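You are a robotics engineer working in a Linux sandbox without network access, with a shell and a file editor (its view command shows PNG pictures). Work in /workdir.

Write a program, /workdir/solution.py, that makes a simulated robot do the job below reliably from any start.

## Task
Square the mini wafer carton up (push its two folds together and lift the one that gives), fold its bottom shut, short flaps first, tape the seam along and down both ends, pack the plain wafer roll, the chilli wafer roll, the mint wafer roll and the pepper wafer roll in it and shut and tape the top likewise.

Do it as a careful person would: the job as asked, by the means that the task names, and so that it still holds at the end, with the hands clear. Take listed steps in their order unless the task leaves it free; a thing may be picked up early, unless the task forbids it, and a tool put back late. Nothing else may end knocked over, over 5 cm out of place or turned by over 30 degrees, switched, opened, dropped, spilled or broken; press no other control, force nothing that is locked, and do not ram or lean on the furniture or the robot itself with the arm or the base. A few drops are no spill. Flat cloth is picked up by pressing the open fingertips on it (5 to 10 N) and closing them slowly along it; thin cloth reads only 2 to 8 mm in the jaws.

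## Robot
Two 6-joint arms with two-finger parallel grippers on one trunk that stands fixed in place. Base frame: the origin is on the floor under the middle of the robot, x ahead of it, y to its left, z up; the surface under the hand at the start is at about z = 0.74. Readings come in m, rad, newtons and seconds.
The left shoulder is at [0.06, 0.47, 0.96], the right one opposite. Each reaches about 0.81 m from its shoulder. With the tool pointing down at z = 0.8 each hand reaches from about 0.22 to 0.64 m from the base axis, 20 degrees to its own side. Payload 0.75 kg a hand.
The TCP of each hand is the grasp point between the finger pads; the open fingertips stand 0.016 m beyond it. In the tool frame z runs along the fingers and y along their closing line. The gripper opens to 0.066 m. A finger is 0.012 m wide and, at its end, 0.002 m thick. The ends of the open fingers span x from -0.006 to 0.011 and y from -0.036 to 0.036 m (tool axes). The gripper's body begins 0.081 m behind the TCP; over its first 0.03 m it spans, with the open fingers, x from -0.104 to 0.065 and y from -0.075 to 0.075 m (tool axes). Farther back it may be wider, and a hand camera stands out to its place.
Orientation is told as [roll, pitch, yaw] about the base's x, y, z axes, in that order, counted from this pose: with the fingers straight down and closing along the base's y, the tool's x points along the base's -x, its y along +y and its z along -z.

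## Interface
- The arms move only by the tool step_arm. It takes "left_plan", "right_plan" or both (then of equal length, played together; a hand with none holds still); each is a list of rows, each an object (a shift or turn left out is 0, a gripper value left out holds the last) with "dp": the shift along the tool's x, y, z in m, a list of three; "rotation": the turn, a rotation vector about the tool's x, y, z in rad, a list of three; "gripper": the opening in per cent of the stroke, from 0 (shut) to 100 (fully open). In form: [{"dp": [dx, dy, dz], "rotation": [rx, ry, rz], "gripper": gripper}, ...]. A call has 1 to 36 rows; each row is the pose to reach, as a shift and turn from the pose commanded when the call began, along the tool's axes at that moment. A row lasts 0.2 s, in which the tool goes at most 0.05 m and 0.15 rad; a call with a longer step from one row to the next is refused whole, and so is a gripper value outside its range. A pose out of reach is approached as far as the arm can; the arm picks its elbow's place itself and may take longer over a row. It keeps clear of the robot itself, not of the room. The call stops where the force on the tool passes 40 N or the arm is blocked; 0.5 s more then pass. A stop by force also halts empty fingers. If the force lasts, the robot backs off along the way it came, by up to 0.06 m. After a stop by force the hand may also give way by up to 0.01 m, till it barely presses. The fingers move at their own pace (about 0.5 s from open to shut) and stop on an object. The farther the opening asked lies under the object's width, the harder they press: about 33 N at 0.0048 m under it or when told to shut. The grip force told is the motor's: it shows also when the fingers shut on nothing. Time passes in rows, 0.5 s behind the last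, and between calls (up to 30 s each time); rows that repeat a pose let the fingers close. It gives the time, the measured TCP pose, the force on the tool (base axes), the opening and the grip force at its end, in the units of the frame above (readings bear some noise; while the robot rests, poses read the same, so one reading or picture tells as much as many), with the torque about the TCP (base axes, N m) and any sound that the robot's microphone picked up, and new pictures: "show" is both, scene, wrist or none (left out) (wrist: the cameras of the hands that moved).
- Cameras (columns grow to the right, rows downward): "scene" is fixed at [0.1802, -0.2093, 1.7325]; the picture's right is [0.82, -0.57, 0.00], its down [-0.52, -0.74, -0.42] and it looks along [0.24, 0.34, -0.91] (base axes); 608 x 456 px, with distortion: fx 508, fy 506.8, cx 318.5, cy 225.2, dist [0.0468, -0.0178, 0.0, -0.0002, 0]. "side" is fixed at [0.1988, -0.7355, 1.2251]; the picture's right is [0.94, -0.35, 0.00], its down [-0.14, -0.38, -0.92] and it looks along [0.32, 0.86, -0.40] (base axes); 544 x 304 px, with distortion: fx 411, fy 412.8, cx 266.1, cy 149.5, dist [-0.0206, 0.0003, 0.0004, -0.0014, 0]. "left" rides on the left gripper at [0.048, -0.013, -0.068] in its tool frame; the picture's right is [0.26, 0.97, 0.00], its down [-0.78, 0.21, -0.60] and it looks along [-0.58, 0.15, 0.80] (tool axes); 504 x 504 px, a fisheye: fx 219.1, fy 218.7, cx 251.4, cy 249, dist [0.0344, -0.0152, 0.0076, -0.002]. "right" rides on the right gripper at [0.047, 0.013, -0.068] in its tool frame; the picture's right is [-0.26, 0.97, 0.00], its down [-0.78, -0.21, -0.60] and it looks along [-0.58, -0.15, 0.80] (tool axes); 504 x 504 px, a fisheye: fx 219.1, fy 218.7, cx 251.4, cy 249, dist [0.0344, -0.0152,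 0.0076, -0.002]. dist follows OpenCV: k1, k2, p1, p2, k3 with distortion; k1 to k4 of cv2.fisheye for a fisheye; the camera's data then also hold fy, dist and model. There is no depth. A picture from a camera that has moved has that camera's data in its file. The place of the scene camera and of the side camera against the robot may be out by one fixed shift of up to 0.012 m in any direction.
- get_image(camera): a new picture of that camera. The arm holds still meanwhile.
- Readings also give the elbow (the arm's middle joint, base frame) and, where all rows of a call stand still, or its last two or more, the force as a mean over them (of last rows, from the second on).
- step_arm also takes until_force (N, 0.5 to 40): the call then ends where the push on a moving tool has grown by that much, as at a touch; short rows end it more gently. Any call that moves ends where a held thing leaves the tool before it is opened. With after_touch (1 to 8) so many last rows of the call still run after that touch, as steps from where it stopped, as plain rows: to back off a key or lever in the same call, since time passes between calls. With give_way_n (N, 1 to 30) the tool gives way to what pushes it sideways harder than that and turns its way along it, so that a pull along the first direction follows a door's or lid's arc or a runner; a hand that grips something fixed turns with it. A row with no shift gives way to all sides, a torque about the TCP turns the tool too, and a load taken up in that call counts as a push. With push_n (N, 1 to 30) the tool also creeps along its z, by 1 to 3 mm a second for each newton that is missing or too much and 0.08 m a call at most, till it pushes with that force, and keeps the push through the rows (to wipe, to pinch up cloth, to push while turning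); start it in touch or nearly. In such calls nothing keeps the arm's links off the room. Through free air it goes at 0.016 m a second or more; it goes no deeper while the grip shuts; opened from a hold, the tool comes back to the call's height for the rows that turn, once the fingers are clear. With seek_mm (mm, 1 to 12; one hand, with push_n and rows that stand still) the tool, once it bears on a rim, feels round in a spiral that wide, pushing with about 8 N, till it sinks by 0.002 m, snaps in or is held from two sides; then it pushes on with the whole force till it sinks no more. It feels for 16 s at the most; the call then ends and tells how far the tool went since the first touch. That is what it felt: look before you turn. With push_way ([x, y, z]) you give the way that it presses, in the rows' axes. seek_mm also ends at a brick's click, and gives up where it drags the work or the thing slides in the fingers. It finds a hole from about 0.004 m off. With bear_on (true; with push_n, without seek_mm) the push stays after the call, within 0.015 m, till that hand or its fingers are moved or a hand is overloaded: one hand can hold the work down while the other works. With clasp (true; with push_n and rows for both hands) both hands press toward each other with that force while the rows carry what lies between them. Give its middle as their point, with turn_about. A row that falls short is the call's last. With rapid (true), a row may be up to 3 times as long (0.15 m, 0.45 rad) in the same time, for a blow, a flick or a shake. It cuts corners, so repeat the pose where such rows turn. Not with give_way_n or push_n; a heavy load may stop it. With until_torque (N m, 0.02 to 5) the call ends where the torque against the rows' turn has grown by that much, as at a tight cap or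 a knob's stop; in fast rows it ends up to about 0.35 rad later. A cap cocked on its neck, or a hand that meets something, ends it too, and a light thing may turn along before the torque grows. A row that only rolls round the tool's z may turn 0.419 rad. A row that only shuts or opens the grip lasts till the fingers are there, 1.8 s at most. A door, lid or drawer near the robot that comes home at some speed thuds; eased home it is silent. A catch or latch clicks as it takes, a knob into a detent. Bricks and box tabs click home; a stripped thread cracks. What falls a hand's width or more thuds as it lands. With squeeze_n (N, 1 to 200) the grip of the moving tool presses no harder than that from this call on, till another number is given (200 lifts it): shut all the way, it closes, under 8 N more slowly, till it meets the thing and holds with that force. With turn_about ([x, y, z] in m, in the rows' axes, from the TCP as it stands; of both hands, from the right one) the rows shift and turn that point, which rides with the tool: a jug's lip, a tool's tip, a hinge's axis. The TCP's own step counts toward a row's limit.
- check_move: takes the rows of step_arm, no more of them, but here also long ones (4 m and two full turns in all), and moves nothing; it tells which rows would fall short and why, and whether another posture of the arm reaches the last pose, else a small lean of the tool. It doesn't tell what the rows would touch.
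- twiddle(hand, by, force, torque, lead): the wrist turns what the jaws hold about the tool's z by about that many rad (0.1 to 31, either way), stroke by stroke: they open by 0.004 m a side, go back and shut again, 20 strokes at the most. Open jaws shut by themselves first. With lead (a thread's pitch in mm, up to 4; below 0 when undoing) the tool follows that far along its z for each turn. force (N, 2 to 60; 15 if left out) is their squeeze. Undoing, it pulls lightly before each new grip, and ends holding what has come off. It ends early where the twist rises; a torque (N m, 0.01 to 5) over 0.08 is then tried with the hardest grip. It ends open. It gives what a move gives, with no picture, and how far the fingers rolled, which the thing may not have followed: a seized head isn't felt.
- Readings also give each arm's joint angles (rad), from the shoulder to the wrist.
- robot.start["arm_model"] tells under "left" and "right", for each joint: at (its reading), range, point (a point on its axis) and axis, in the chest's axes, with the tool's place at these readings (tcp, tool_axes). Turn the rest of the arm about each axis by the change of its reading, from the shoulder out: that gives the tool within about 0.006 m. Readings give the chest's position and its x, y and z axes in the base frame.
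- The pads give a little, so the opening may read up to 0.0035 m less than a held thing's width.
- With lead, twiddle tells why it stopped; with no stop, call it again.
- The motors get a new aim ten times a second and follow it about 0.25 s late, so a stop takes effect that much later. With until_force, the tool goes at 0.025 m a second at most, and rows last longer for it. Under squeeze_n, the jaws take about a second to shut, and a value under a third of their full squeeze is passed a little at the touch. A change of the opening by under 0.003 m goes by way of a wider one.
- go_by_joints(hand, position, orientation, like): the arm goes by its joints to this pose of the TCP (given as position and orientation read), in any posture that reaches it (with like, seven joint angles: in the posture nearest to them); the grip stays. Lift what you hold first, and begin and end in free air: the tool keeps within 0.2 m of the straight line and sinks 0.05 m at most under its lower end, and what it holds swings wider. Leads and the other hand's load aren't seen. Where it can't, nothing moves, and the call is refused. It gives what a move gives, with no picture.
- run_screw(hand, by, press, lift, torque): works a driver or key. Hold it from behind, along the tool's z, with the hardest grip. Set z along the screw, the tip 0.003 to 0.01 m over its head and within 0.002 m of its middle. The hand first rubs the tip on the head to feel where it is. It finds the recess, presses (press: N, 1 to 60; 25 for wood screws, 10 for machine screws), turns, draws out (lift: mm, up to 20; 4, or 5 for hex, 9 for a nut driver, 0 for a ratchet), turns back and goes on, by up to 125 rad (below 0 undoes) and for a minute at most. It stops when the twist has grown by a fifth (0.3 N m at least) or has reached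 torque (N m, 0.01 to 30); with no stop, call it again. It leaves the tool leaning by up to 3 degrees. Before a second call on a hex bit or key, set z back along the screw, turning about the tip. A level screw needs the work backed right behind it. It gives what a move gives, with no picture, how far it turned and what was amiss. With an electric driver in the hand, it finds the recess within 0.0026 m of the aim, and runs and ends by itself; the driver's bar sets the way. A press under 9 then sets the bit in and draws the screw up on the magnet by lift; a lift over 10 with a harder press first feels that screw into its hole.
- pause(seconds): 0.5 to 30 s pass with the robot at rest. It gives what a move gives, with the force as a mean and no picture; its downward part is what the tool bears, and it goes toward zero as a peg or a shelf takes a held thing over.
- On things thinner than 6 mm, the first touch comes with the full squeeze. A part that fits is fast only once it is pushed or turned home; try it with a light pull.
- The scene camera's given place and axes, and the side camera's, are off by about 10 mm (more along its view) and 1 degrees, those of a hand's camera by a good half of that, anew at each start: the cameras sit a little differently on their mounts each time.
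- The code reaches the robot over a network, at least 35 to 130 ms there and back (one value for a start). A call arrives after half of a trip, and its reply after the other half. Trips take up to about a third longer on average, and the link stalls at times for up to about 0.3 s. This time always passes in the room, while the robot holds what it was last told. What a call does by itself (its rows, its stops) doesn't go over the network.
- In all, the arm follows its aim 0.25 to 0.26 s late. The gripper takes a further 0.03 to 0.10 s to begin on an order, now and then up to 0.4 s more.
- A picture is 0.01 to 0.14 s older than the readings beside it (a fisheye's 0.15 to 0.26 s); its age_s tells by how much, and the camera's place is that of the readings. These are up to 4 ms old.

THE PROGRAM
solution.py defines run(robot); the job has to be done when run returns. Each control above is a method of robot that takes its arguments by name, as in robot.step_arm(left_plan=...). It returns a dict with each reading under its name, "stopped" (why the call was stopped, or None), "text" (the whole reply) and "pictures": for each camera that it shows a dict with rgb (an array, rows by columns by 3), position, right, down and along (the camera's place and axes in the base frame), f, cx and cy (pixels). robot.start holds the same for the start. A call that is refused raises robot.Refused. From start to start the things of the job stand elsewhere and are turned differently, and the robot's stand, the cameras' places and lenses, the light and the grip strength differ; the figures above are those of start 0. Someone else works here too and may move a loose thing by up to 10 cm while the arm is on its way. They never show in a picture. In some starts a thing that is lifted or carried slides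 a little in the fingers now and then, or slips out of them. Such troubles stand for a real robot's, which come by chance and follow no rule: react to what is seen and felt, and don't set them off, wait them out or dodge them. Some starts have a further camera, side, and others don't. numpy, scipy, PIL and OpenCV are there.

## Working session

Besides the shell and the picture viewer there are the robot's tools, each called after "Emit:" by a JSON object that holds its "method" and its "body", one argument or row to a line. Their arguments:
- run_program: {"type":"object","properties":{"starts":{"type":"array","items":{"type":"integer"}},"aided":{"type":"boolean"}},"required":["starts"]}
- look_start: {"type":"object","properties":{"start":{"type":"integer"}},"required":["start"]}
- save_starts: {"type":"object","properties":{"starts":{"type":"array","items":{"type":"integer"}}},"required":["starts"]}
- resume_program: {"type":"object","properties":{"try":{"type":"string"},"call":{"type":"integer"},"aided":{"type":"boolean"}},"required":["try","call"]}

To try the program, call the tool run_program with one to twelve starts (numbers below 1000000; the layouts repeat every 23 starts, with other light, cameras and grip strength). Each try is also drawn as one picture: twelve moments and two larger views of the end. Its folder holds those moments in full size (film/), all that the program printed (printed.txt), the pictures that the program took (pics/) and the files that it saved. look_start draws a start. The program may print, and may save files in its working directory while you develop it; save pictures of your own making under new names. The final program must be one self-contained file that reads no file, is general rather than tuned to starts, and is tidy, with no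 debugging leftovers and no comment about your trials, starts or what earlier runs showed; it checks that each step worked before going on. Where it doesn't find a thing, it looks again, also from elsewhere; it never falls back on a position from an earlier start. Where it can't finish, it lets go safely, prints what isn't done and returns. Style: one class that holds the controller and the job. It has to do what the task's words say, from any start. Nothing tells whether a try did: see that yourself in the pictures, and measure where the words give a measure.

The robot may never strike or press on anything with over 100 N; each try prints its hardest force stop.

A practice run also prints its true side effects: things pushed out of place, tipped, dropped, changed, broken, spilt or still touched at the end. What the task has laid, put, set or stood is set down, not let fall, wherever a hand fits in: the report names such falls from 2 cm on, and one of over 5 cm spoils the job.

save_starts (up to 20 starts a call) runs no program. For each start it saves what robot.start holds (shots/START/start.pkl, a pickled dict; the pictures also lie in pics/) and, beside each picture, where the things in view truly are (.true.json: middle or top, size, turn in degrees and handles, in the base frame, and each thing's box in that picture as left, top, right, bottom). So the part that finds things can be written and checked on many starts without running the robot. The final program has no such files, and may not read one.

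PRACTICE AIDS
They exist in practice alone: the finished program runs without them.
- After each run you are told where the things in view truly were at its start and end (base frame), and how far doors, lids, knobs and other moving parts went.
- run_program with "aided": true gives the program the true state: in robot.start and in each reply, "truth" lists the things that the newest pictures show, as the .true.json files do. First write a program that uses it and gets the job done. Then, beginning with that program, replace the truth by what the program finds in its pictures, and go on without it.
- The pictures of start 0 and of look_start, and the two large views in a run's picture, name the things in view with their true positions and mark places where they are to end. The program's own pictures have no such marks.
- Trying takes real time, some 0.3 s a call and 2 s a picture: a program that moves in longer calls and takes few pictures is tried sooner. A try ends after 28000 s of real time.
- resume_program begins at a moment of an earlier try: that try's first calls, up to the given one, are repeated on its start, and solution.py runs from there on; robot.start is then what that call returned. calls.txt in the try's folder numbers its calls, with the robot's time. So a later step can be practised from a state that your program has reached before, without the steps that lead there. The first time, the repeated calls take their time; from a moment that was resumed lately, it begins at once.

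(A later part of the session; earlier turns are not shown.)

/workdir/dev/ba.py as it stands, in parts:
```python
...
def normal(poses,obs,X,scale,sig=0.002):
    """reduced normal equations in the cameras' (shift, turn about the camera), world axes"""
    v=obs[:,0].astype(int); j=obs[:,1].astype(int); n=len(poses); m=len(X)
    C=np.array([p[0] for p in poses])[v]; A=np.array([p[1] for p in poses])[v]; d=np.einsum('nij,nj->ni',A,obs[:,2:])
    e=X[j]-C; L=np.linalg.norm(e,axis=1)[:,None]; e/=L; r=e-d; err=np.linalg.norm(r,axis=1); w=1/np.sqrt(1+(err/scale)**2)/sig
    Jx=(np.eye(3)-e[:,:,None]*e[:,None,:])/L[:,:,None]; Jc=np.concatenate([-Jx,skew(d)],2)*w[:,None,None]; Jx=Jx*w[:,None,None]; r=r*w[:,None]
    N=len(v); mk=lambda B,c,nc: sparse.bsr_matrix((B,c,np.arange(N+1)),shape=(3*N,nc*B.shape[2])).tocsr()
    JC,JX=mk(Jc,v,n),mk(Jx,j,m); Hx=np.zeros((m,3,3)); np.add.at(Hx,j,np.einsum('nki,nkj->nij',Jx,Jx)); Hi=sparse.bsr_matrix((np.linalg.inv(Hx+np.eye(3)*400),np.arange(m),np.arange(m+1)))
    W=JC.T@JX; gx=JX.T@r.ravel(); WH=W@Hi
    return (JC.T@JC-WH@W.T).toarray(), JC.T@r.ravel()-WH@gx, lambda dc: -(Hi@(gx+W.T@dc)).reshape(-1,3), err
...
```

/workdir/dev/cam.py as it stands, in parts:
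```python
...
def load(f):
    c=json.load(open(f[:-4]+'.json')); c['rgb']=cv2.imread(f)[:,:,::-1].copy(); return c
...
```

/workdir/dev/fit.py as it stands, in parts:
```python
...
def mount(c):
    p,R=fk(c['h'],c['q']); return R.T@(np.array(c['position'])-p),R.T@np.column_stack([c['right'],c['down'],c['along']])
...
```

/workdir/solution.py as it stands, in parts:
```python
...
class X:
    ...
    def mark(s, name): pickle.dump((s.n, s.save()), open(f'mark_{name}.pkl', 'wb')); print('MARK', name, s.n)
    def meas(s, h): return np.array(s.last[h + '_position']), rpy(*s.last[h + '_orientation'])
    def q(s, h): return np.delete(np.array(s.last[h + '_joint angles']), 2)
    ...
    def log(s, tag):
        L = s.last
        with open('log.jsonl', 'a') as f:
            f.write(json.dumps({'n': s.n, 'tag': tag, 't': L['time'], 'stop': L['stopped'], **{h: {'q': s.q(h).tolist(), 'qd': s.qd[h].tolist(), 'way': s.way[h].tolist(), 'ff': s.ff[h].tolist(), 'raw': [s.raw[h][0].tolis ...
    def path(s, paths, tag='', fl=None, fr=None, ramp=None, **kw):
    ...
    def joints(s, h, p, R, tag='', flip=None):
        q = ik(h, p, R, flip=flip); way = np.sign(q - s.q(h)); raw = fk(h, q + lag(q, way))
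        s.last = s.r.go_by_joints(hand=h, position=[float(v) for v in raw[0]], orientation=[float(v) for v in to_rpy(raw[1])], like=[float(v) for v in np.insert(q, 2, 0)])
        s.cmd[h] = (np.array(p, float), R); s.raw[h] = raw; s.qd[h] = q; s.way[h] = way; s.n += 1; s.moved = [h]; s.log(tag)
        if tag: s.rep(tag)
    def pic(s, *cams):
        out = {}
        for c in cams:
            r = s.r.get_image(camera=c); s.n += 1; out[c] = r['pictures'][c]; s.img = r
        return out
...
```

View /tmp/a.png

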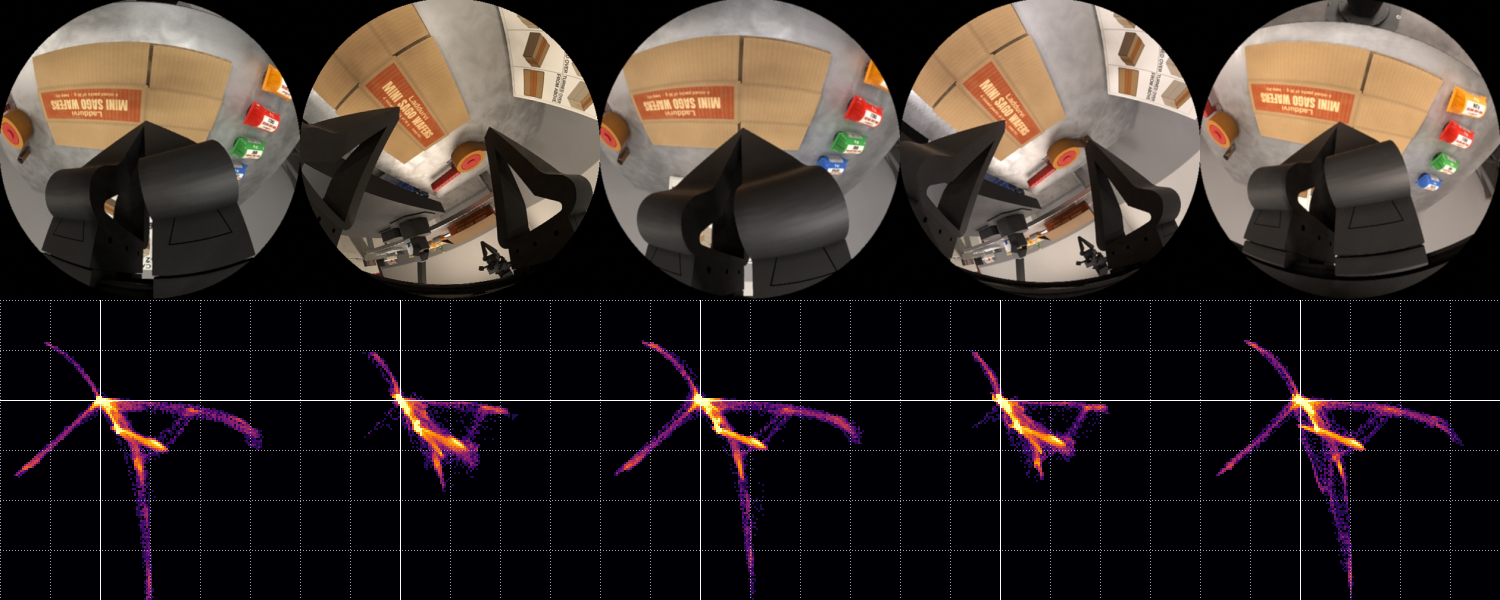

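```bash
mkdir -p /workdir/src && cd /workdir/src && cat > 0_head.py <<'E'
"""Square up the mini wafer carton, shut and tape its bottom, pack four rolls, shut and tape its top.

Lengths are in metres, forces in newtons, joint angles in radians and all other angles in degrees.
A pose is (position, axes); a row of a motion is (position, axes, jaw gap or None).
"""
import math

import cv2
import numpy as np
from scipy import sparse
from scipy.spatial.transform import Rotation

X, Y, Z = np.eye(3)
HANDS = ('left', 'right')
SIDE = {'left': 1, 'right': -1}
TABLE = 0.74

# The arms; the left one mirrors the right one.
SHOULDER = np.array([0.06, -0.47, 0.96])
MIRROR = np.diag([1.0, -1.0, 1.0])
TOOL_DOWN = np.diag([-1.0, 1.0, -1.0])
UPPER_ARM, FOREARM, HAND, ELBOW_BEND = 0.3059, 0.3, 0.1997, 0.1974
JOINT_LOW = np.array([-3.054, -1.815, 0.035, -3.054, -1.832, -3.054])
JOINT_HIGH = np.array([3.054, 1.221, 3.106, 3.054, 2.199, 3.054])
JOINT_STIFFNESS = np.array([150.0, 230.0, 220.0, 55.0, 75.0, 10.0])
STROKE, TIP = 0.066, 0.016
HAND_HULL = np.array(
    [(0, y, TIP) for y in (-0.035, 0, 0.035)] + [(x, y, -0.035) for x in (-0.012, 0.012) for y in (-0.048, 0.048)]
    + [(x, y, z) for x in (-0.028, 0.028) for y in (-0.075, -0.03, 0.03, 0.075) for z in (-0.081, -0.111)]
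    + [(x, y, z) for x in (-0.104, -0.065) for y in (-0.022, 0.022) for z in (-0.096, -0.13)]
    + [(0.065, y, -0.066) for y in (-0.025, 0.025)]
    + [(x, y, -0.2) for x in (-0.035, 0.035) for y in (-0.035, 0.035)])
CALIBRATION_POSTURES = np.array([
    (-0.07, 0.44, 1.82, 1.02, 1.16, -1.89), (1.33, -0.23, 2.15, -0.96, 0.85, -2.74),
    (1.52, 0.97, 0.56, -0.65, 1.82, -0.33), (1.36, -0.01, 2.26, -1.29, 0.82, 0.33),
    (0.84, 1.03, 0.50, 0.61, 1.59, 1.85), (-0.01, 0.05, 2.11, 1.01, 1.28, 2.09),
    (0.85, 0.20, 1.45, 0.30, 1.15, 0.60)])

# The carton: inner length and width, wall height, flap length and the card's thickness.
LENGTH, WIDTH, WALL, FLAP, CARD = 0.24, 0.145, 0.081, 0.072, 0.0036
END = LENGTH / 2 + CARD


def sin(angle):
    return math.sin(math.radians(angle))


def cos(angle):
    return math.cos(math.radians(angle))


def unit(vector):
    return np.asarray(vector, float) / np.linalg.norm(vector)


def heading(angle):
    return np.array([cos(angle), sin(angle), 0.0])


def rotation(vector):
    return Rotation.from_rotvec(vector).as_matrix()


def rotation_vector(matrix):
    return Rotation.from_matrix(matrix).as_rotvec()


def turn(axis, angle):
    return rotation(unit(axis) * math.radians(angle))


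def about_y(radians):
    c, s = math.cos(radians), math.sin(radians)
    return np.array([[c, 0, s], [0, 1, 0], [-s, 0, c]])


def about_z(radians):
    c, s = math.cos(radians), math.sin(radians)
    return np.array([[c, -s, 0], [s, c, 0], [0, 0, 1]])


def frame(along, x):
    """Tool axes with the fingers pointing `along` and the tool's x as near to `x` as can be."""
    along = unit(along)
    x = unit(x - along * (x @ along))
    return np.column_stack([x, np.cross(along, x), along])


def tip_at(point, axes, gap=None):
    return point - axes[:, 2] * TIP, axes, gap


def between(start, end, count):
    """`count` evenly spaced poses after `start`, the last one at `end`."""
    swing = rotation_vector(end[1] @ start[1].T)
    return [(start[0] + (end[0] - start[0]) * k / count, rotation(swing * k / count) @ start[1])
            for k in range(1, count + 1)]


def distance(a, b):
    """The shift (m) and the turn (rad) between two poses."""
    return np.linalg.norm(a[0] - b[0]), np.linalg.norm(rotation_vector(a[1] @ b[1].T))


def forward(hand, q):
    elbow = SHOULDER + about_z(q[0]) @ about_y(q[1] + ELBOW_BEND)[:, 2] * UPPER_ARM
    forearm = about_z(q[0]) @ about_y(q[1] + q[2])
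    axes = forearm @ about_z(q[3]) @ about_y(q[4]) @ about_z(q[5])
    position = elbow + forearm[:, 2] * FOREARM + axes[:, 2] * HAND
    return (MIRROR @ position, MIRROR @ axes @ MIRROR) if hand == 'left' else (position, axes)


def inverse(hand, pose, near=None):
    """The joint angles for a pose (those nearest to `near`, if given), or None beyond the arm's length."""
    position, axes = (MIRROR @ pose[0], MIRROR @ pose[1] @ MIRROR) if hand == 'left' else pose[:2]
    wrist = position - axes[:, 2] * HAND - SHOULDER
    bend = (wrist @ wrist - UPPER_ARM ** 2 - FOREARM ** 2) / (2 * UPPER_ARM * FOREARM)
    if abs(bend) > 1:
        return None
    elbow, waist = math.acos(bend), math.atan2(wrist[1], wrist[0])
    shoulder = (math.atan2(math.hypot(wrist[0], wrist[1]), wrist[2])
                - math.atan2(FOREARM * math.sin(elbow), UPPER_ARM + FOREARM * bend))
    rest = (about_z(waist) @ about_y(shoulder + elbow)).T @ axes
    q = np.array([waist, shoulder - ELBOW_BEND, elbow + ELBOW_BEND, math.atan2(rest[1, 2], rest[0, 2]),
                  math.acos(np.clip(rest[2, 2], -1, 1)), math.atan2(rest[2, 1], -rest[2, 0])])
    if near is None:
        return q
    options = np.array([q, q * [1, 1, 1, 1, -1, 1] + [0, 0, 0, math.pi, 0, math.pi]])
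    options = near + (options - near + math.pi) % math.tau - math.pi
    return options[np.abs(options - near).sum(axis=1).argmin()]


def jacobian(hand, q):
    position, axes = forward(hand, q)
    columns = []
    for nudge in np.eye(6) * 1e-5:
        moved, turned = forward(hand, q + nudge)
        spin = turned @ axes.T
        columns.append([*(moved - position), spin[2, 1], spin[0, 2], spin[1, 0]])
    return np.array(columns).T / 1e-5


def joint_lag(q, way):
    """How far the soft joints come to rest behind their command, having last moved `way` (-1 to 1)."""
    lever = UPPER_ARM * math.sin(q[1] + ELBOW_BEND) + 0.6 * FOREARM * math.sin(q[1] + q[2]) + 0.01
    rising = np.array([3.2, 1.2 - 14 * lever, 3.4, 3.0, 3.5, 3.3])
    falling = np.array([-2.9, -15 - 82 * lever, -13.6, -3.0, -3.7, -3.3])
    return (rising + falling + way * (rising - falling)) / 2000


def ramp(values, low, high):
    return np.clip((values - low) / (high - low), 0, 1)


def slab(centre, *half_edges):
    """The corners of a block."""
    corners = np.array([centre], float)
    for edge in half_edges:
        corners = np.vstack([corners + edge, corners - edge])
    return corners


def disc(centre, first, second, half_height):
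    """Points round both rims of a cylinder."""
    angles = np.linspace(0, math.tau, 24, endpoint=False)[:, None]
    rim = centre + np.cos(angles) * first + np.sin(angles) * second
    return np.vstack([rim + half_height, rim - half_height])


E
cat > 1_motion.py <<'E'
class CartonJob:
    """The arms' controller, the vision and the job. A step that fails raises RuntimeError."""

    def __init__(self, robot):
        self.robot = robot
        self.reply = robot.start
        self.offset = {hand: np.zeros(6) for hand in HANDS}
        self.sent, self.aim, self.joints, self.way, self.push, self.anchored = {}, {}, {}, {}, {}, {}
        self.told_mount = {}
        for hand in HANDS:
            self.take_over(hand)
            position, axes = self.read_pose(hand)
            place, view = self.told_camera(robot.start['pictures'][hand])
            self.told_mount[hand] = axes.T @ (place - position), axes.T @ view
        self.mount = dict(self.told_mount)
        self.white = {}
        self.load = {hand: np.zeros((0, 3)) for hand in HANDS}
        self.sounds = ''
        self.leaflet_foot = 0.62
        self.box = None
        self.gun = None
        self.rolls = {}

    # ------------------------------------------------------------------ moving the arms

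    def read_pose(self, hand):
        axes = Rotation.from_euler('xyz', self.reply[hand + '_orientation']).as_matrix() @ TOOL_DOWN
        return np.array(self.reply[hand + '_position']), axes

    def read_joints(self, hand):
        return np.delete(np.array(self.reply[hand + '_joint angles']), 2)

    def pose(self, hand):
        """Where the tool truly is."""
        return forward(hand, self.read_joints(hand) + self.offset[hand])

    def gap(self, hand):
        return self.reply[hand + '_finger_gap']

    def take_over(self, hand):
        """Go on from where the arm stands; its command is unknown until it next goes by its joints."""
        self.sent[hand], self.aim[hand] = self.read_pose(hand), self.pose(hand)
        self.joints[hand] = self.read_joints(hand)
        self.way[hand], self.push[hand], self.anchored[hand] = np.zeros(6), np.zeros(3), False

    def solve(self, hand, pose, near=None, margin=0.0):
        """The joint readings that truly put the tool at a pose, or None if it is out of reach."""
        q = inverse(hand, pose, None if near is None else near + self.offset[hand])
        if q is None:
            return None
        q = q - self.offset[hand]
        return q if min((q - JOINT_LOW).min(), (JOINT_HIGH - q).min()) >= margin else None

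    def call(self, control, **arguments):
        try:
            self.reply = getattr(self.robot, control)(**arguments)
        except self.robot.Refused as refusal:
            raise RuntimeError(f'the robot refused a move ({refusal})') from refusal
        self.sounds += ' '.join(line for line in self.reply['text'].split('\n') if 'heard' in line)

    def commands(self, hand, track, push, rise):
        """For each row: the command that makes up for the joints' lag and adds the push, and the arm's state."""
        q, way, rows = self.joints[hand], self.way[hand], []
        for k, row in enumerate(track):
            goal = self.solve(hand, row, q)
            if goal is None or np.abs(goal - q).max() > 0.8:
                raise RuntimeError(f'the {hand} arm does not reach {np.round(row[0], 3)}')
            way, q = np.clip(way + (goal - q) / 0.002, -1, 1), goal
            force = self.push[hand] + (push - self.push[hand]) * min(1, (k + 1) / rise)
            give = jacobian(hand, q)[:3].T @ force / JOINT_STIFFNESS if force.any() else 0
            rows.append((forward(hand, q + joint_lag(q, way) + give), row[:2], q, way, row[2]))
        return rows

    def play(self, tracks, push=None, rise=None, hold=1, **options):
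        """Run one list of rows for each hand. `push` (a force for each hand) builds up over `rise` rows and stays."""
        count = max(map(len, tracks.values()))
        push = {hand: np.array((push or {}).get(hand, self.push[hand]), float) for hand in tracks}
        plans = {hand: self.commands(hand, track + track[-1:] * (count + hold - len(track)), push[hand], rise or count)
                 for hand, track in tracks.items()}
        rows, last = [], dict(self.sent)
        for k in range(count + hold):
            spans = np.array([distance(last[hand], plan[k][0]) for hand, plan in plans.items()])
            pieces = max(1, math.ceil((spans / (0.049, 0.147)).max()))
            lines = {hand: between(last[hand], plan[k][0], pieces) for hand, plan in plans.items()}
            rows += [{hand: (lines[hand][j], *plans[hand][k][1:]) for hand in plans} for j in range(pieces)]
            last = {hand: plan[k][0] for hand, plan in plans.items()}
        self.push.update(push)
        for first in range(0, len(rows), 36):
            chunk, arguments = rows[first:first + 36], dict(options)
            for hand in plans:
                position, axes = self.sent[hand]
                arguments[hand + '_plan'] = [
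                    {'dp': (axes.T @ (command[0] - position)).tolist(),
                     'rotation': rotation_vector(axes.T @ command[1]).tolist(),
                     **({} if gap is None else {'gripper': float(np.clip(100 * gap / STROKE, 0, 100))})}
                    for command, *_, gap in (row[hand] for row in chunk)]
            self.call('step_arm', **arguments)
            for hand in plans:
                self.sent[hand], self.aim[hand], self.joints[hand], self.way[hand] = chunk[-1][hand][:4]
            if self.reply['stopped']:
                for hand in plans:
                    self.take_over(hand)
                raise RuntimeError(self.reply['stopped'])

    def move(self, goals, speed=0.025, spin=0.1, rows=1, **options):
        """Straight lines through one row, or a list of rows, for each hand; `speed` and `spin` are per row."""
        goals = {hand: goal if isinstance(goal, list) else [goal] for hand, goal in goals.items()}
        tracks, last = {hand: [] for hand in goals}, dict(self.aim)
        for k in range(max(map(len, goals.values()))):
            leg = {hand: goal[min(k, len(goal) - 1)] for hand, goal in goals.items()}
            spans = np.array([distance(last[hand], row) for hand, row in leg.items()])
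            count = max(rows, math.ceil((spans / (speed, spin)).max() - 1e-6))
            for hand, row in leg.items():
                tracks[hand] += [(*pose, row[2]) for pose in between(last[hand], row, count)]
            last = leg
        self.play(tracks, **options)

    def shift(self, shifts, **options):
        self.move({hand: (self.aim[hand][0] + by, self.aim[hand][1], None) for hand, by in shifts.items()}, **options)

    def sweep(self, row_at, keys, rows, hands=HANDS, **options):
        """Follow `row_at(hand, *key)` while the key glides through `keys`, in `rows` rows from each to the next."""
        keys = np.array(keys, float)
        steps = [a + (b - a) * k / rows for a, b in zip(keys, keys[1:]) for k in range(1, rows + 1)]
        self.play({hand: [row_at(hand, *key) for key in [keys[0]] + steps] for hand in hands}, **options)

    def grip(self, hand, gap, **options):
        self.play({hand: [(*self.aim[hand], gap)]}, hold=3, **options)

    def clearance(self, hand, pose):
        """How far a hand and its load keep from the table's things, the deck, the leaflet and the other hand."""
        points = pose[0] + np.vstack([HAND_HULL, self.load[hand]]) @ pose[1].T
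        x, _, z = points.T
        other = self.aim['left' if hand == 'right' else 'right']
        room = [z - 0.8, np.maximum(x - 0.165, z - 0.835), (self.leaflet_foot - x) * sin(60) + (z - TABLE) * cos(60),
                np.linalg.norm(points - other[0] + other[1][:, 2] * 0.08, axis=1) - 0.11]
        if self.box is not None:
            centre, axes = self.box_frame(self.box)
            corners = (np.vstack(self.box_slabs(self.box)) - centre) @ axes
            local = (points - centre) @ axes
            room.append(np.maximum(corners.min(axis=0) - local, local - corners.max(axis=0)).max(axis=1))
        return np.array([part.min() for part in room])

    def route(self, hand, goal):
        """Joint postures that lead to the goal's through free air."""
        start = self.joints[hand]

        def room(q):
            return self.clearance(hand, forward(hand, q + self.offset[hand]))

        def free(a, b):
            needed = np.minimum(0.025, np.minimum(room(a), room(b)) - 0.003)
            shares = np.linspace(0, 1, 3 + int(np.abs(b - a).max() / 0.05))[1:-1]
            return all((room(a + (b - a) * share) >= needed).all() for share in shares)

        def raised(q, height):
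            position, axes = forward(hand, q + self.offset[hand])
            lifted = self.solve(hand, (position + Z * height, axes), q, 0.02)
            return q - [0, 2 * height, 0, 0, 0, 0] if lifted is None else lifted

        rest = self.solve(hand, self.rest_pose(hand))
        detours = [[]] + [[raised(start, a), raised(goal, b)][(a == 0):2 - (b == 0)] for a, b in (
            (0, 0.05), (0.05, 0), (0.05, 0.05), (0, 0.11), (0.11, 0), (0.11, 0.11), (0.18, 0.18))]
        detours += [[rest], [raised(start, 0.08), rest, raised(goal, 0.08)], [raised(start, 0.2), rest, raised(goal, 0.2)]]
        for detour in detours:
            stops = [start, *detour, goal]
            if all(free(a, b) for a, b in zip(stops, stops[1:])):
                return stops
        raise RuntimeError(f'the {hand} arm finds no free way')

    def travel(self, goals, hold=1):
        """Go through free air to a row for each hand."""
        tracks = {}
        for hand, row in goals.items():
            goal = self.solve(hand, row)
            if goal is None:
                raise RuntimeError(f'the {hand} arm does not reach {np.round(row[0], 3)}')
            stops, tracks[hand] = self.route(hand, goal), []
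            for a, b in zip(stops, stops[1:]):
                shift, swing = distance(forward(hand, a), forward(hand, b))
                count = math.ceil(max(shift / 0.04, swing / 0.13, np.abs(b - a).max() / 0.17, 1))
                tracks[hand] += [(*forward(hand, a + (b - a) * k / count + self.offset[hand]), row[2])
                                 for k in range(1, count + 1)]
        self.play(tracks, push={hand: self.push[hand] * bool(len(self.load[hand])) for hand in goals}, hold=hold)
        for hand in goals:
            if not self.anchored[hand]:
                q = self.joints[hand]
                position, axes = self.sent[hand] = forward(hand, q + joint_lag(q, self.way[hand]))
                self.call('go_by_joints', hand=hand, position=position.tolist(), like=np.insert(q, 2, 0).tolist(),
                          orientation=Rotation.from_matrix(axes @ TOOL_DOWN).as_euler('xyz').tolist())
                self.anchored[hand] = not self.reply['stopped']

    @staticmethod
    def rest_pose(hand, gap=None):
        return np.array([0.3, SIDE[hand] * 0.42, 1.05]), TOOL_DOWN, gap

E
cat > 2_vision.py <<'E'
    # ------------------------------------------------------------------ cameras and calibration

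    @staticmethod
    def told_camera(picture):
        axes = np.column_stack([picture['right'], picture['down'], picture['along']])
        return np.array(picture['position']), Rotation.from_matrix(axes).as_matrix()

    def snap(self, hand):
        """A picture from a hand's camera, with the joint readings at which it was taken."""
        picture = self.robot.get_image(camera=hand)['pictures'][hand]
        place, view = self.told_camera(picture)
        axes = view @ self.told_mount[hand][1].T
        q = inverse(hand, (place - axes @ self.told_mount[hand][0], axes), self.read_joints(hand))
        return {**picture, 'hand': hand, 'q': self.read_joints(hand) if q is None else q}

    def camera(self, shot):
        """Where the camera of a shot truly was."""
        hand = shot['hand']
        position, axes = forward(hand, shot['q'] + self.offset[hand])
        return position + axes @ self.mount[hand][0], axes @ self.mount[hand][1]

    def pixels(self, shot, points):
        place, view = self.camera(shot)
        x, y, z = np.moveaxis((points - place) @ view, -1, 0)
        radius = np.hypot(x, y) + 1e-9
        angle = np.arctan2(radius, z)
        bent = angle * np.polyval([*shot['dist'][::-1], 1], angle ** 2)
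        scale = np.where(angle < 1.3, bent, 9) / radius
        return ((shot['f'] * x * scale + shot['cx']).astype(np.float32),
                (shot['fy'] * y * scale + shot['cy']).astype(np.float32))

    def sample(self, shot, points):
        """The colours that a shot shows at a grid of points."""
        return cv2.remap(np.ascontiguousarray(shot['rgb']), *self.pixels(shot, points), cv2.INTER_LINEAR)

    @staticmethod
    def grid(origin, across, down, width, height):
        columns, rows = np.meshgrid(np.arange(width), np.arange(height))
        return origin + columns[..., None] * across + rows[..., None] * down

    def features(self, shot, plane):
        """Marks in a shot that is flattened onto a plane: their spots, descriptors, places and rays."""
        grey = cv2.cvtColor(self.sample(shot, self.grid(*plane)), cv2.COLOR_RGB2GRAY)
        block = np.ones((9, 9), np.uint8)
        lit = cv2.erode((cv2.morphologyEx(grey, cv2.MORPH_CLOSE, block) > 60).astype(np.uint8), block)
        sift = cv2.SIFT_create(contrastThreshold=0.03)
        marks = list({mark.pt: mark for mark in sift.detect(grey, lit) if mark.size < 14}.values())
        if len(marks) < 10:
            return None
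        for mark in marks:
            mark.angle = 0
        marks, codes = sift.compute(grey, marks)
        spots = np.array([mark.pt for mark in marks]) - 0.25
        places = plane[0] + spots @ np.array(plane[1:3])
        place, view = self.camera(shot)
        rays = (places - place) @ view
        return spots, np.sqrt(codes / (codes.sum(axis=1, keepdims=True) + 1)), places, \
            rays / np.linalg.norm(rays, axis=1, keepdims=True)

    @staticmethod
    def matches(a, b):
        likeness = a[1] @ b[1].T * (np.linalg.norm(a[0][:, None] - b[0], axis=2) < 80)
        first, second = np.arange(len(likeness)), likeness.argmax(axis=1)
        best, mutual = likeness[first, second], likeness.argmax(axis=0)[second] == first
        likeness[first, second] = 0
        good = mutual & (best > 0.88) & (1 - best < 0.6 * (1 - likeness.max(axis=1)))
        if good.sum() < 10:
            return []
        first, second = first[good], second[good]
        agree = cv2.findHomography(a[0][first], b[0][second], cv2.RANSAC, 3.0)[1].ravel() > 0
        return list(zip(first[agree], second[agree])) if agree.sum() >= 10 else []

    def landmarks(self, shots):
        """Marks on the table and the leaflet that three or more shots show: (shot, landmark, ray) and places."""
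        slope = X * cos(60) + Z * sin(60)
        planes = [(np.array([0.68, 0.42, 0.75]), -Y / 1000, -X / 1000, 880, 520),
                  (np.array([0.67, 0.35, TABLE]) + slope * 0.34, -Y / 1000, -slope / 1000, 700, 380)]
        sightings, places = [], []
        for plane in planes:
            found = {k: marks for k, shot in enumerate(shots) if (marks := self.features(shot, plane))}
            groups = {}
            for m in found:
                for n in (n for n in found if n < m):
                    for i, j in self.matches(found[m], found[n]):
                        group = groups.get((m, i), frozenset([(m, i)])) | groups.get((n, j), frozenset([(n, j)]))
                        groups.update(dict.fromkeys(group, group))
            for group in set(groups.values()):
                if len(group) >= 3 and len({k for k, _ in group}) == len(group):
                    sightings += [(k, len(places), *found[k][3][i]) for k, i in group]
                    places.append(np.median([found[k][2][i] for k, i in group], axis=0))
        return np.array(sightings), np.array(places)

    def adjust(self, shots, sightings, places):
        """Fit the joints' offsets and the cameras' mounts to the sightings. Gives their errors and the places."""
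        seen_in, landmark, rays = sightings[:, 0].astype(int), sightings[:, 1].astype(int), sightings[:, 2:]
        spread = np.array(([0.02] * 3 + [0.05] * 3 + [0.004] * 3 + [0.008] * 3) * 2
                          + ([0.0004] * 3 + [0.001] * 3) * len(shots))
        state = np.zeros(len(spread))

        def blocks(values, columns, count):
            return sparse.bsr_matrix((values, columns, np.arange(len(values) + 1)),
                                     shape=(3 * len(values), values.shape[2] * count)).tocsr()

        def adopt():
            for hand, values in zip(HANDS, state[:24].reshape(2, 12)):
                self.offset[hand] = values[:6].copy()
                self.mount[hand] = self.told_mount[hand][0] + values[6:9], rotation(values[9:]) @ self.told_mount[hand][1]

        for tolerance in (0.1, 0.05, 0.02, 0.01, 0.005, 0.003, 0.003, 0.003, 0.003):
            adopt()
            chain = np.hstack([np.zeros((6 * len(shots), 24)), np.eye(6 * len(shots))])
            eyes, views = [], []
            for k, (shot, jitter) in enumerate(zip(shots, state[24:].reshape(-1, 6))):
                hand, (place, view) = shot['hand'], self.camera(shot)
                q = shot['q'] + self.offset[hand]
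                (position, axes), joints = forward(hand, q), jacobian(hand, q)
                joints[:3] += np.cross(joints[3:].T, place - position).T
                column = 12 * HANDS.index(hand)
                chain[6 * k:6 * k + 6, column:column + 12] = np.hstack([joints, np.kron(np.eye(2), axes)])
                eyes.append(place + jitter[:3])
                views.append(rotation(jitter[3:]) @ view)
            seen = np.einsum('nij,nj->ni', np.array(views)[seen_in], rays)
            toward = places[landmark] - np.array(eyes)[seen_in]
            reach = np.linalg.norm(toward, axis=1, keepdims=True)
            toward /= reach
            errors = np.linalg.norm(toward - seen, axis=1)
            weight = 500 / np.sqrt(1 + (errors / tolerance) ** 2)[:, None, None]
            by_place = weight * (np.eye(3) - toward[:, :, None] * toward[:, None, :]) / reach[:, :, None]
            by_camera = np.concatenate([-by_place, weight * np.cross(np.eye(3), seen[:, None])], axis=2)
            miss = (weight[:, 0] * (toward - seen)).ravel()
            cameras, points = blocks(by_camera, seen_in, len(shots)), blocks(by_place, landmark, len(places))
            firmness = np.tile(np.eye(3) * 400, (len(places), 1, 1))
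            np.add.at(firmness, landmark, np.einsum('nki,nkj->nij', by_place, by_place))
            slack = blocks(np.linalg.inv(firmness), np.arange(len(places)), len(places))
            link = cameras.T @ points
            normal = chain.T @ (cameras.T @ cameras - link @ slack @ link.T).toarray() @ chain
            slope = chain.T @ (cameras.T @ miss - link @ (slack @ (points.T @ miss)))
            step = -np.linalg.solve(normal + np.diag(spread ** -2), slope + state / spread ** 2)
            state += step
            places = places - (slack @ (points.T @ miss + link.T @ (chain @ step))).reshape(-1, 3)
        adopt()
        return errors, places

    def calibrate(self):
        """Learn how far the joints' readings and the cameras' told places are off, from views of the table."""
        shots = []
        self.travel({hand: self.rest_pose(hand, STROKE) for hand in HANDS})
        for hand in HANDS:
            for posture in CALIBRATION_POSTURES:
                self.travel({hand: (*forward(hand, posture), None)})
                shots.append(self.snap(hand))
            self.travel({hand: self.rest_pose(hand)})
            table = np.vstack([self.sample(shot, self.grid(np.array([0.2, -0.4, TABLE]), X / 100, Y / 100, 42, 80))
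                               for shot in shots if shot['hand'] == hand]).reshape(-1, 3)
            tints = -np.diff(np.log(table[table.min(axis=1) > 70] + 8.0), axis=1)
            white = np.zeros(2)
            for width in (0.25, 0.15, 0.08):
                white = np.median(tints[np.linalg.norm(tints - white, axis=1) < width], axis=0)
            self.white[hand] = white
        sightings, places = self.landmarks(shots)
        if len(sightings) < 400:
            raise RuntimeError('too few landmarks to calibrate on')
        errors, places = self.adjust(shots, sightings, places)
        for hand in HANDS:
            self.aim[hand] = forward(hand, self.joints[hand] + self.offset[hand])
        agreeing = np.bincount(sightings[errors < 0.006, 0].astype(int), minlength=len(shots))
        if (errors < 0.006).mean() < 0.85 or (agreeing.reshape(2, -1) >= 15).sum(axis=1).min() < 5:
            raise RuntimeError('the calibration views disagree')
        leaflet = places[(places[:, 0] > 0.6) & (places[:, 2] > 0.81) & (np.abs(places[:, 1]) < 0.2)]
        if len(leaflet) > 20:
            self.leaflet_foot = np.percentile(leaflet[:, 0] - (leaflet[:, 2] - TABLE) * cos(60) / sin(60), 15)
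        return shots

    def look(self, hands, target, reach=0.28, lean=35, bearing=0):
        """Pictures of a spot from each hand's own side, turned round the spot by `bearing`."""
        goals = {}
        for hand in hands:
            for more, out in ((0, 0), (8, 0), (8, 0.04), (16, 0.04), (-15, 0), (24, 0.08), (-30, 0), (30, 0.15)):
                away = heading(SIDE[hand] * (105 + bearing)) * sin(lean + more) + Z * cos(lean + more)
                axes = frame(-away, -X)
                goals[hand] = target + away * (reach + out) - axes @ self.mount[hand][0], axes, STROKE
                if self.solve(hand, goals[hand], margin=0.1) is not None \
                        and self.clearance(hand, goals[hand])[[0, 1, 2, -1]].min() > 0.02:
                    break
        self.travel(goals)
        return [self.snap(hand) for hand in hands]

E
cd /workdir && cat > dev/harness.py <<'E'


# ---- development harness (not part of the final program)
import pickle, base64, sys, zlib, time, traceback
np.set_printoptions(precision=4, suppress=True, linewidth=170)
fmt = lambda v, k=0: ','.join(f'{a:.{k}f}' for a in np.ravel(v))
class Dev(CartonJob):
    n = 0; verbose = False; T = {}
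    def state(self): return {k: v for k, v in self.__dict__.items() if k not in ('robot', 'reply', 'verbose')}
    def mark(self, name=''):
        pickle.dump(self.state(), open(f'state_{self.n}.pkl', 'wb'))
        if name: print(f'== {name} #{self.n} t={self.reply["time"]:.0f}')
    def call(self, control, **a):
        CartonJob.call(self, control, **a); self.n += 1
        self.moved = [h for h in HANDS if h + '_plan' in a]
    def play(self, tracks, **o):
        s0 = len(self.sounds); f = sys._getframe(1)
        while f.f_code.co_name in ('move', 'shift', 'sweep', 'grip', 'play'): f = f.f_back
        who = f.f_code.co_name
        try: CartonJob.play(self, tracks, **o)
        finally:
            L = self.reply; t = f'#{self.n} {who}'
            for h in tracks:
                p, R = self.pose(h); t += f" |{h[0]} {fmt((p+R[:,2]*TIP)*1000)} e={fmt((p-self.aim[h][0])*1000)} F={fmt(L.get(h+'_mean force', L[h+'_wrist_force']))} g={self.gap(h)*1000:.0f}/{L[h+'_finger_force']:.0f}"
            t += ' ' + self.sounds[s0:][:120] + (' STOP ' + L['stopped'][:70] if L['stopped'] else '')
            open('moves.txt', 'a').write(t + '\n'); self.mark()
            if L['stopped'] or (self.verbose and who != 'travel'): print(t)
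    def seen(self, r):
        L = r.get('truth', []); L = L['things'] if isinstance(L, dict) else L
        return {t['name'].replace('mini wafer carton', 'C'): t for t in L}
    def snap(self, hand):
        robot = self.robot; me = self
        class Tap:
            def get_image(s, camera):
                r = robot.get_image(camera=camera); me.T = {**me.T, **me.seen(r)}; me.fresh = me.seen(r); return r
        self.robot = Tap()
        try: shot = CartonJob.snap(self, hand)
        finally: self.robot = robot
        self.n += 1; shot['n'] = self.n; shot['T'] = self.fresh
        pickle.dump({**shot, 'rgb': cv2.imencode('.png', shot['rgb'])[1]}, open(f'shot_{self.n}.pkl', 'wb')); self.mark()
        return shot
    def describe(self, T):
        a = lambda n: f"{T[n]['now']:.0f}" if n in T else '?'
        o = 'wall ' + next((a(k) for k in ('C left wall', 'C right wall', 'C back wall') if k in T), '?')
        for e in ('bottom', 'top'): o += f" {e[:3]} " + '/'.join(a(f'C {w} {e} flap') for w in ('front', 'back', 'left', 'right'))
        for p, q in (('C', 'C back wall'), ('C left wall', 'C right wall')):
            if p in T and q in T: o += f" c={fmt((np.array(T[p]['centre'])+T[q]['centre'])*500)}"; break
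        if 'C' in T: o += f" yaw {T['C']['yaw']:.0f} tilt {T['C']['tilt']}"
        return o
    def truth(self, tag='', cams=('scene', 'side')):
        T = {}
        for c in cams:
            if c in self.cams: T.update(self.seen(self.robot.get_image(camera=c))); self.n += 1
        self.mark(); print(f'#{self.n} {tag}', self.describe(T)); return T
def start(robot):
    j = Dev(robot); j.cams = list(robot.start['pictures'])
    if BLOB: j.__dict__.update(pickle.loads(zlib.decompress(base64.b64decode(BLOB))))
    return j
E
cat > dev/b.py <<'E'
#!/usr/bin/env python3
"""b.py exp.py [run_folder_prefix call]: solution.py = src + harness + exp;  b.py: the clean program"""
import sys,glob,base64,zlib,subprocess,os
src=''.join(open(f).read() for f in sorted(glob.glob('/workdir/src/*.py')))
if len(sys.argv)>1:
    blob=''
    if len(sys.argv)>2:
        run=glob.glob(f'/workdir/runs/{sys.argv[2]}*')[0]; blob=base64.b64encode(zlib.compress(open(f'{run}/state_{sys.argv[3]}.pkl','rb').read())).decode(); print(run)
    src+=open('/workdir/dev/harness.py').read()+open(sys.argv[1]).read()+f'\nBLOB={blob!r}\n'
compile(src,'solution.py','exec'); open('/workdir/solution.py','w').write(src); subprocess.run('date')
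E
cat > dev/off.py <<'E'
"""offline use of the program: J(run, call) gives the job with its saved state and a mock robot"""
import glob,pickle,os,numpy as np,cv2
src=''.join(open(f).read() for f in sorted(glob.glob('/workdir/src/*.py')))+open('/workdir/dev/harness.py').read()
open('/tmp/prog.py','w').write(src); exec(compile(src,'/tmp/prog.py','exec'))
def folder(r): return glob.glob(f'/workdir/runs/{r}*')[0]
def shot(r,n):
    s=pickle.load(open(f'{folder(r)}/shot_{n}.pkl','rb')); s['rgb']=cv2.imdecode(s['rgb'],1); return s
def shotlist(r): return sorted(int(f.split('_')[-1][:-4]) for f in glob.glob(folder(r)+'/shot_*.pkl'))
class Mock:
    class Refused(Exception): pass
    def __init__(s): s.start=pickle.load(open('/workdir/shots/15/start.pkl','rb')); s.rows=0
    def step_arm(s,**k): s.rows+=len(k.get('left_plan',k.get('right_plan',[]))); return s.start
    go_by_joints=pause=step_arm
    def get_image(s,camera): return s.start
def J(r=None,n=None):
    j=CartonJob(Mock())
    if r:
        n=n or max(int(f.split('_')[-1][:-4]) for f in glob.glob(folder(r)+'/state_*.pkl')); j.__dict__.update(pickle.load(open(f'{folder(r)}/state_{n}.pkl','rb')))
    return j
def sheet(ims,cols,out='/tmp/a.png',size=None):
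    if size: ims=[cv2.resize(i,(size,size*i.shape[0]//i.shape[1]),interpolation=cv2.INTER_AREA) for i in ims]
    h=max(i.shape[0] for i in ims); w=max(i.shape[1] for i in ims); M=np.zeros((-(-len(ims)//cols)*h,cols*w,3),np.uint8)
    for k,i in enumerate(ims): M[k//cols*h:k//cols*h+i.shape[0],k%cols*w:k%cols*w+i.shape[1]]=i[:,:,::-1]
    cv2.imwrite(out,M)
E
cat > dev/x.py <<'E'
def run(robot):
    j=start(robot); t=time.time(); adj=j.adjust
    def spy(shots,s,p):
        e,P=adj(shots,s,p); print('n',len(s),'inl %.2f'%(e<0.006).mean(),np.bincount(s[e<0.006,0].astype(int)))
        k=(P[:,2]<0.76)&(P[:,2]>0.745)&(P[:,0]<0.56)&(abs(P[:,1]+0.09)<0.1); print('label z %.4f'%np.median(P[k,2])); return e,P
    j.adjust=spy; j.state=lambda: {k:v for k,v in Dev.state(j).items() if k not in ('adjust','state')}
    j.calibrate(); del j.adjust,j.state; print([fmt(j.offset[h]*1000) for h in HANDS],j.leaflet_foot,j.white); j.mark('cal')
    j.look(HANDS,np.array([0.4,-0.03,0.75]),0.33)
    for lean,b in ((0,0),(25,60)):
        j.look(['left'],np.array([0.42,0.27,0.75]),0.27,lean,b); j.look(['right'],np.array([0.42,-0.38,0.75]),0.25,lean,b)
E
python dev/b.py dev/x.py; cd /workdir && python - <<'E'
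import sys; sys.path.insert(0,'dev')
from off import *
j=J()
try: j.calibrate()
except Exception as e: traceback.print_exc(limit=-2)
j.look(HANDS,np.array([0.4,-0.03,0.75]),0.33)
for lean,b in ((0,0),(25,60)):
    j.look(['left'],np.array([0.42,0.27,0.75]),0.27,lean,b); j.look(['right'],np.array([0.42,-0.38,0.75]),0.25,lean,b)
print(j.robot.rows)
E
```

```text
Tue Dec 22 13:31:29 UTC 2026
396
```

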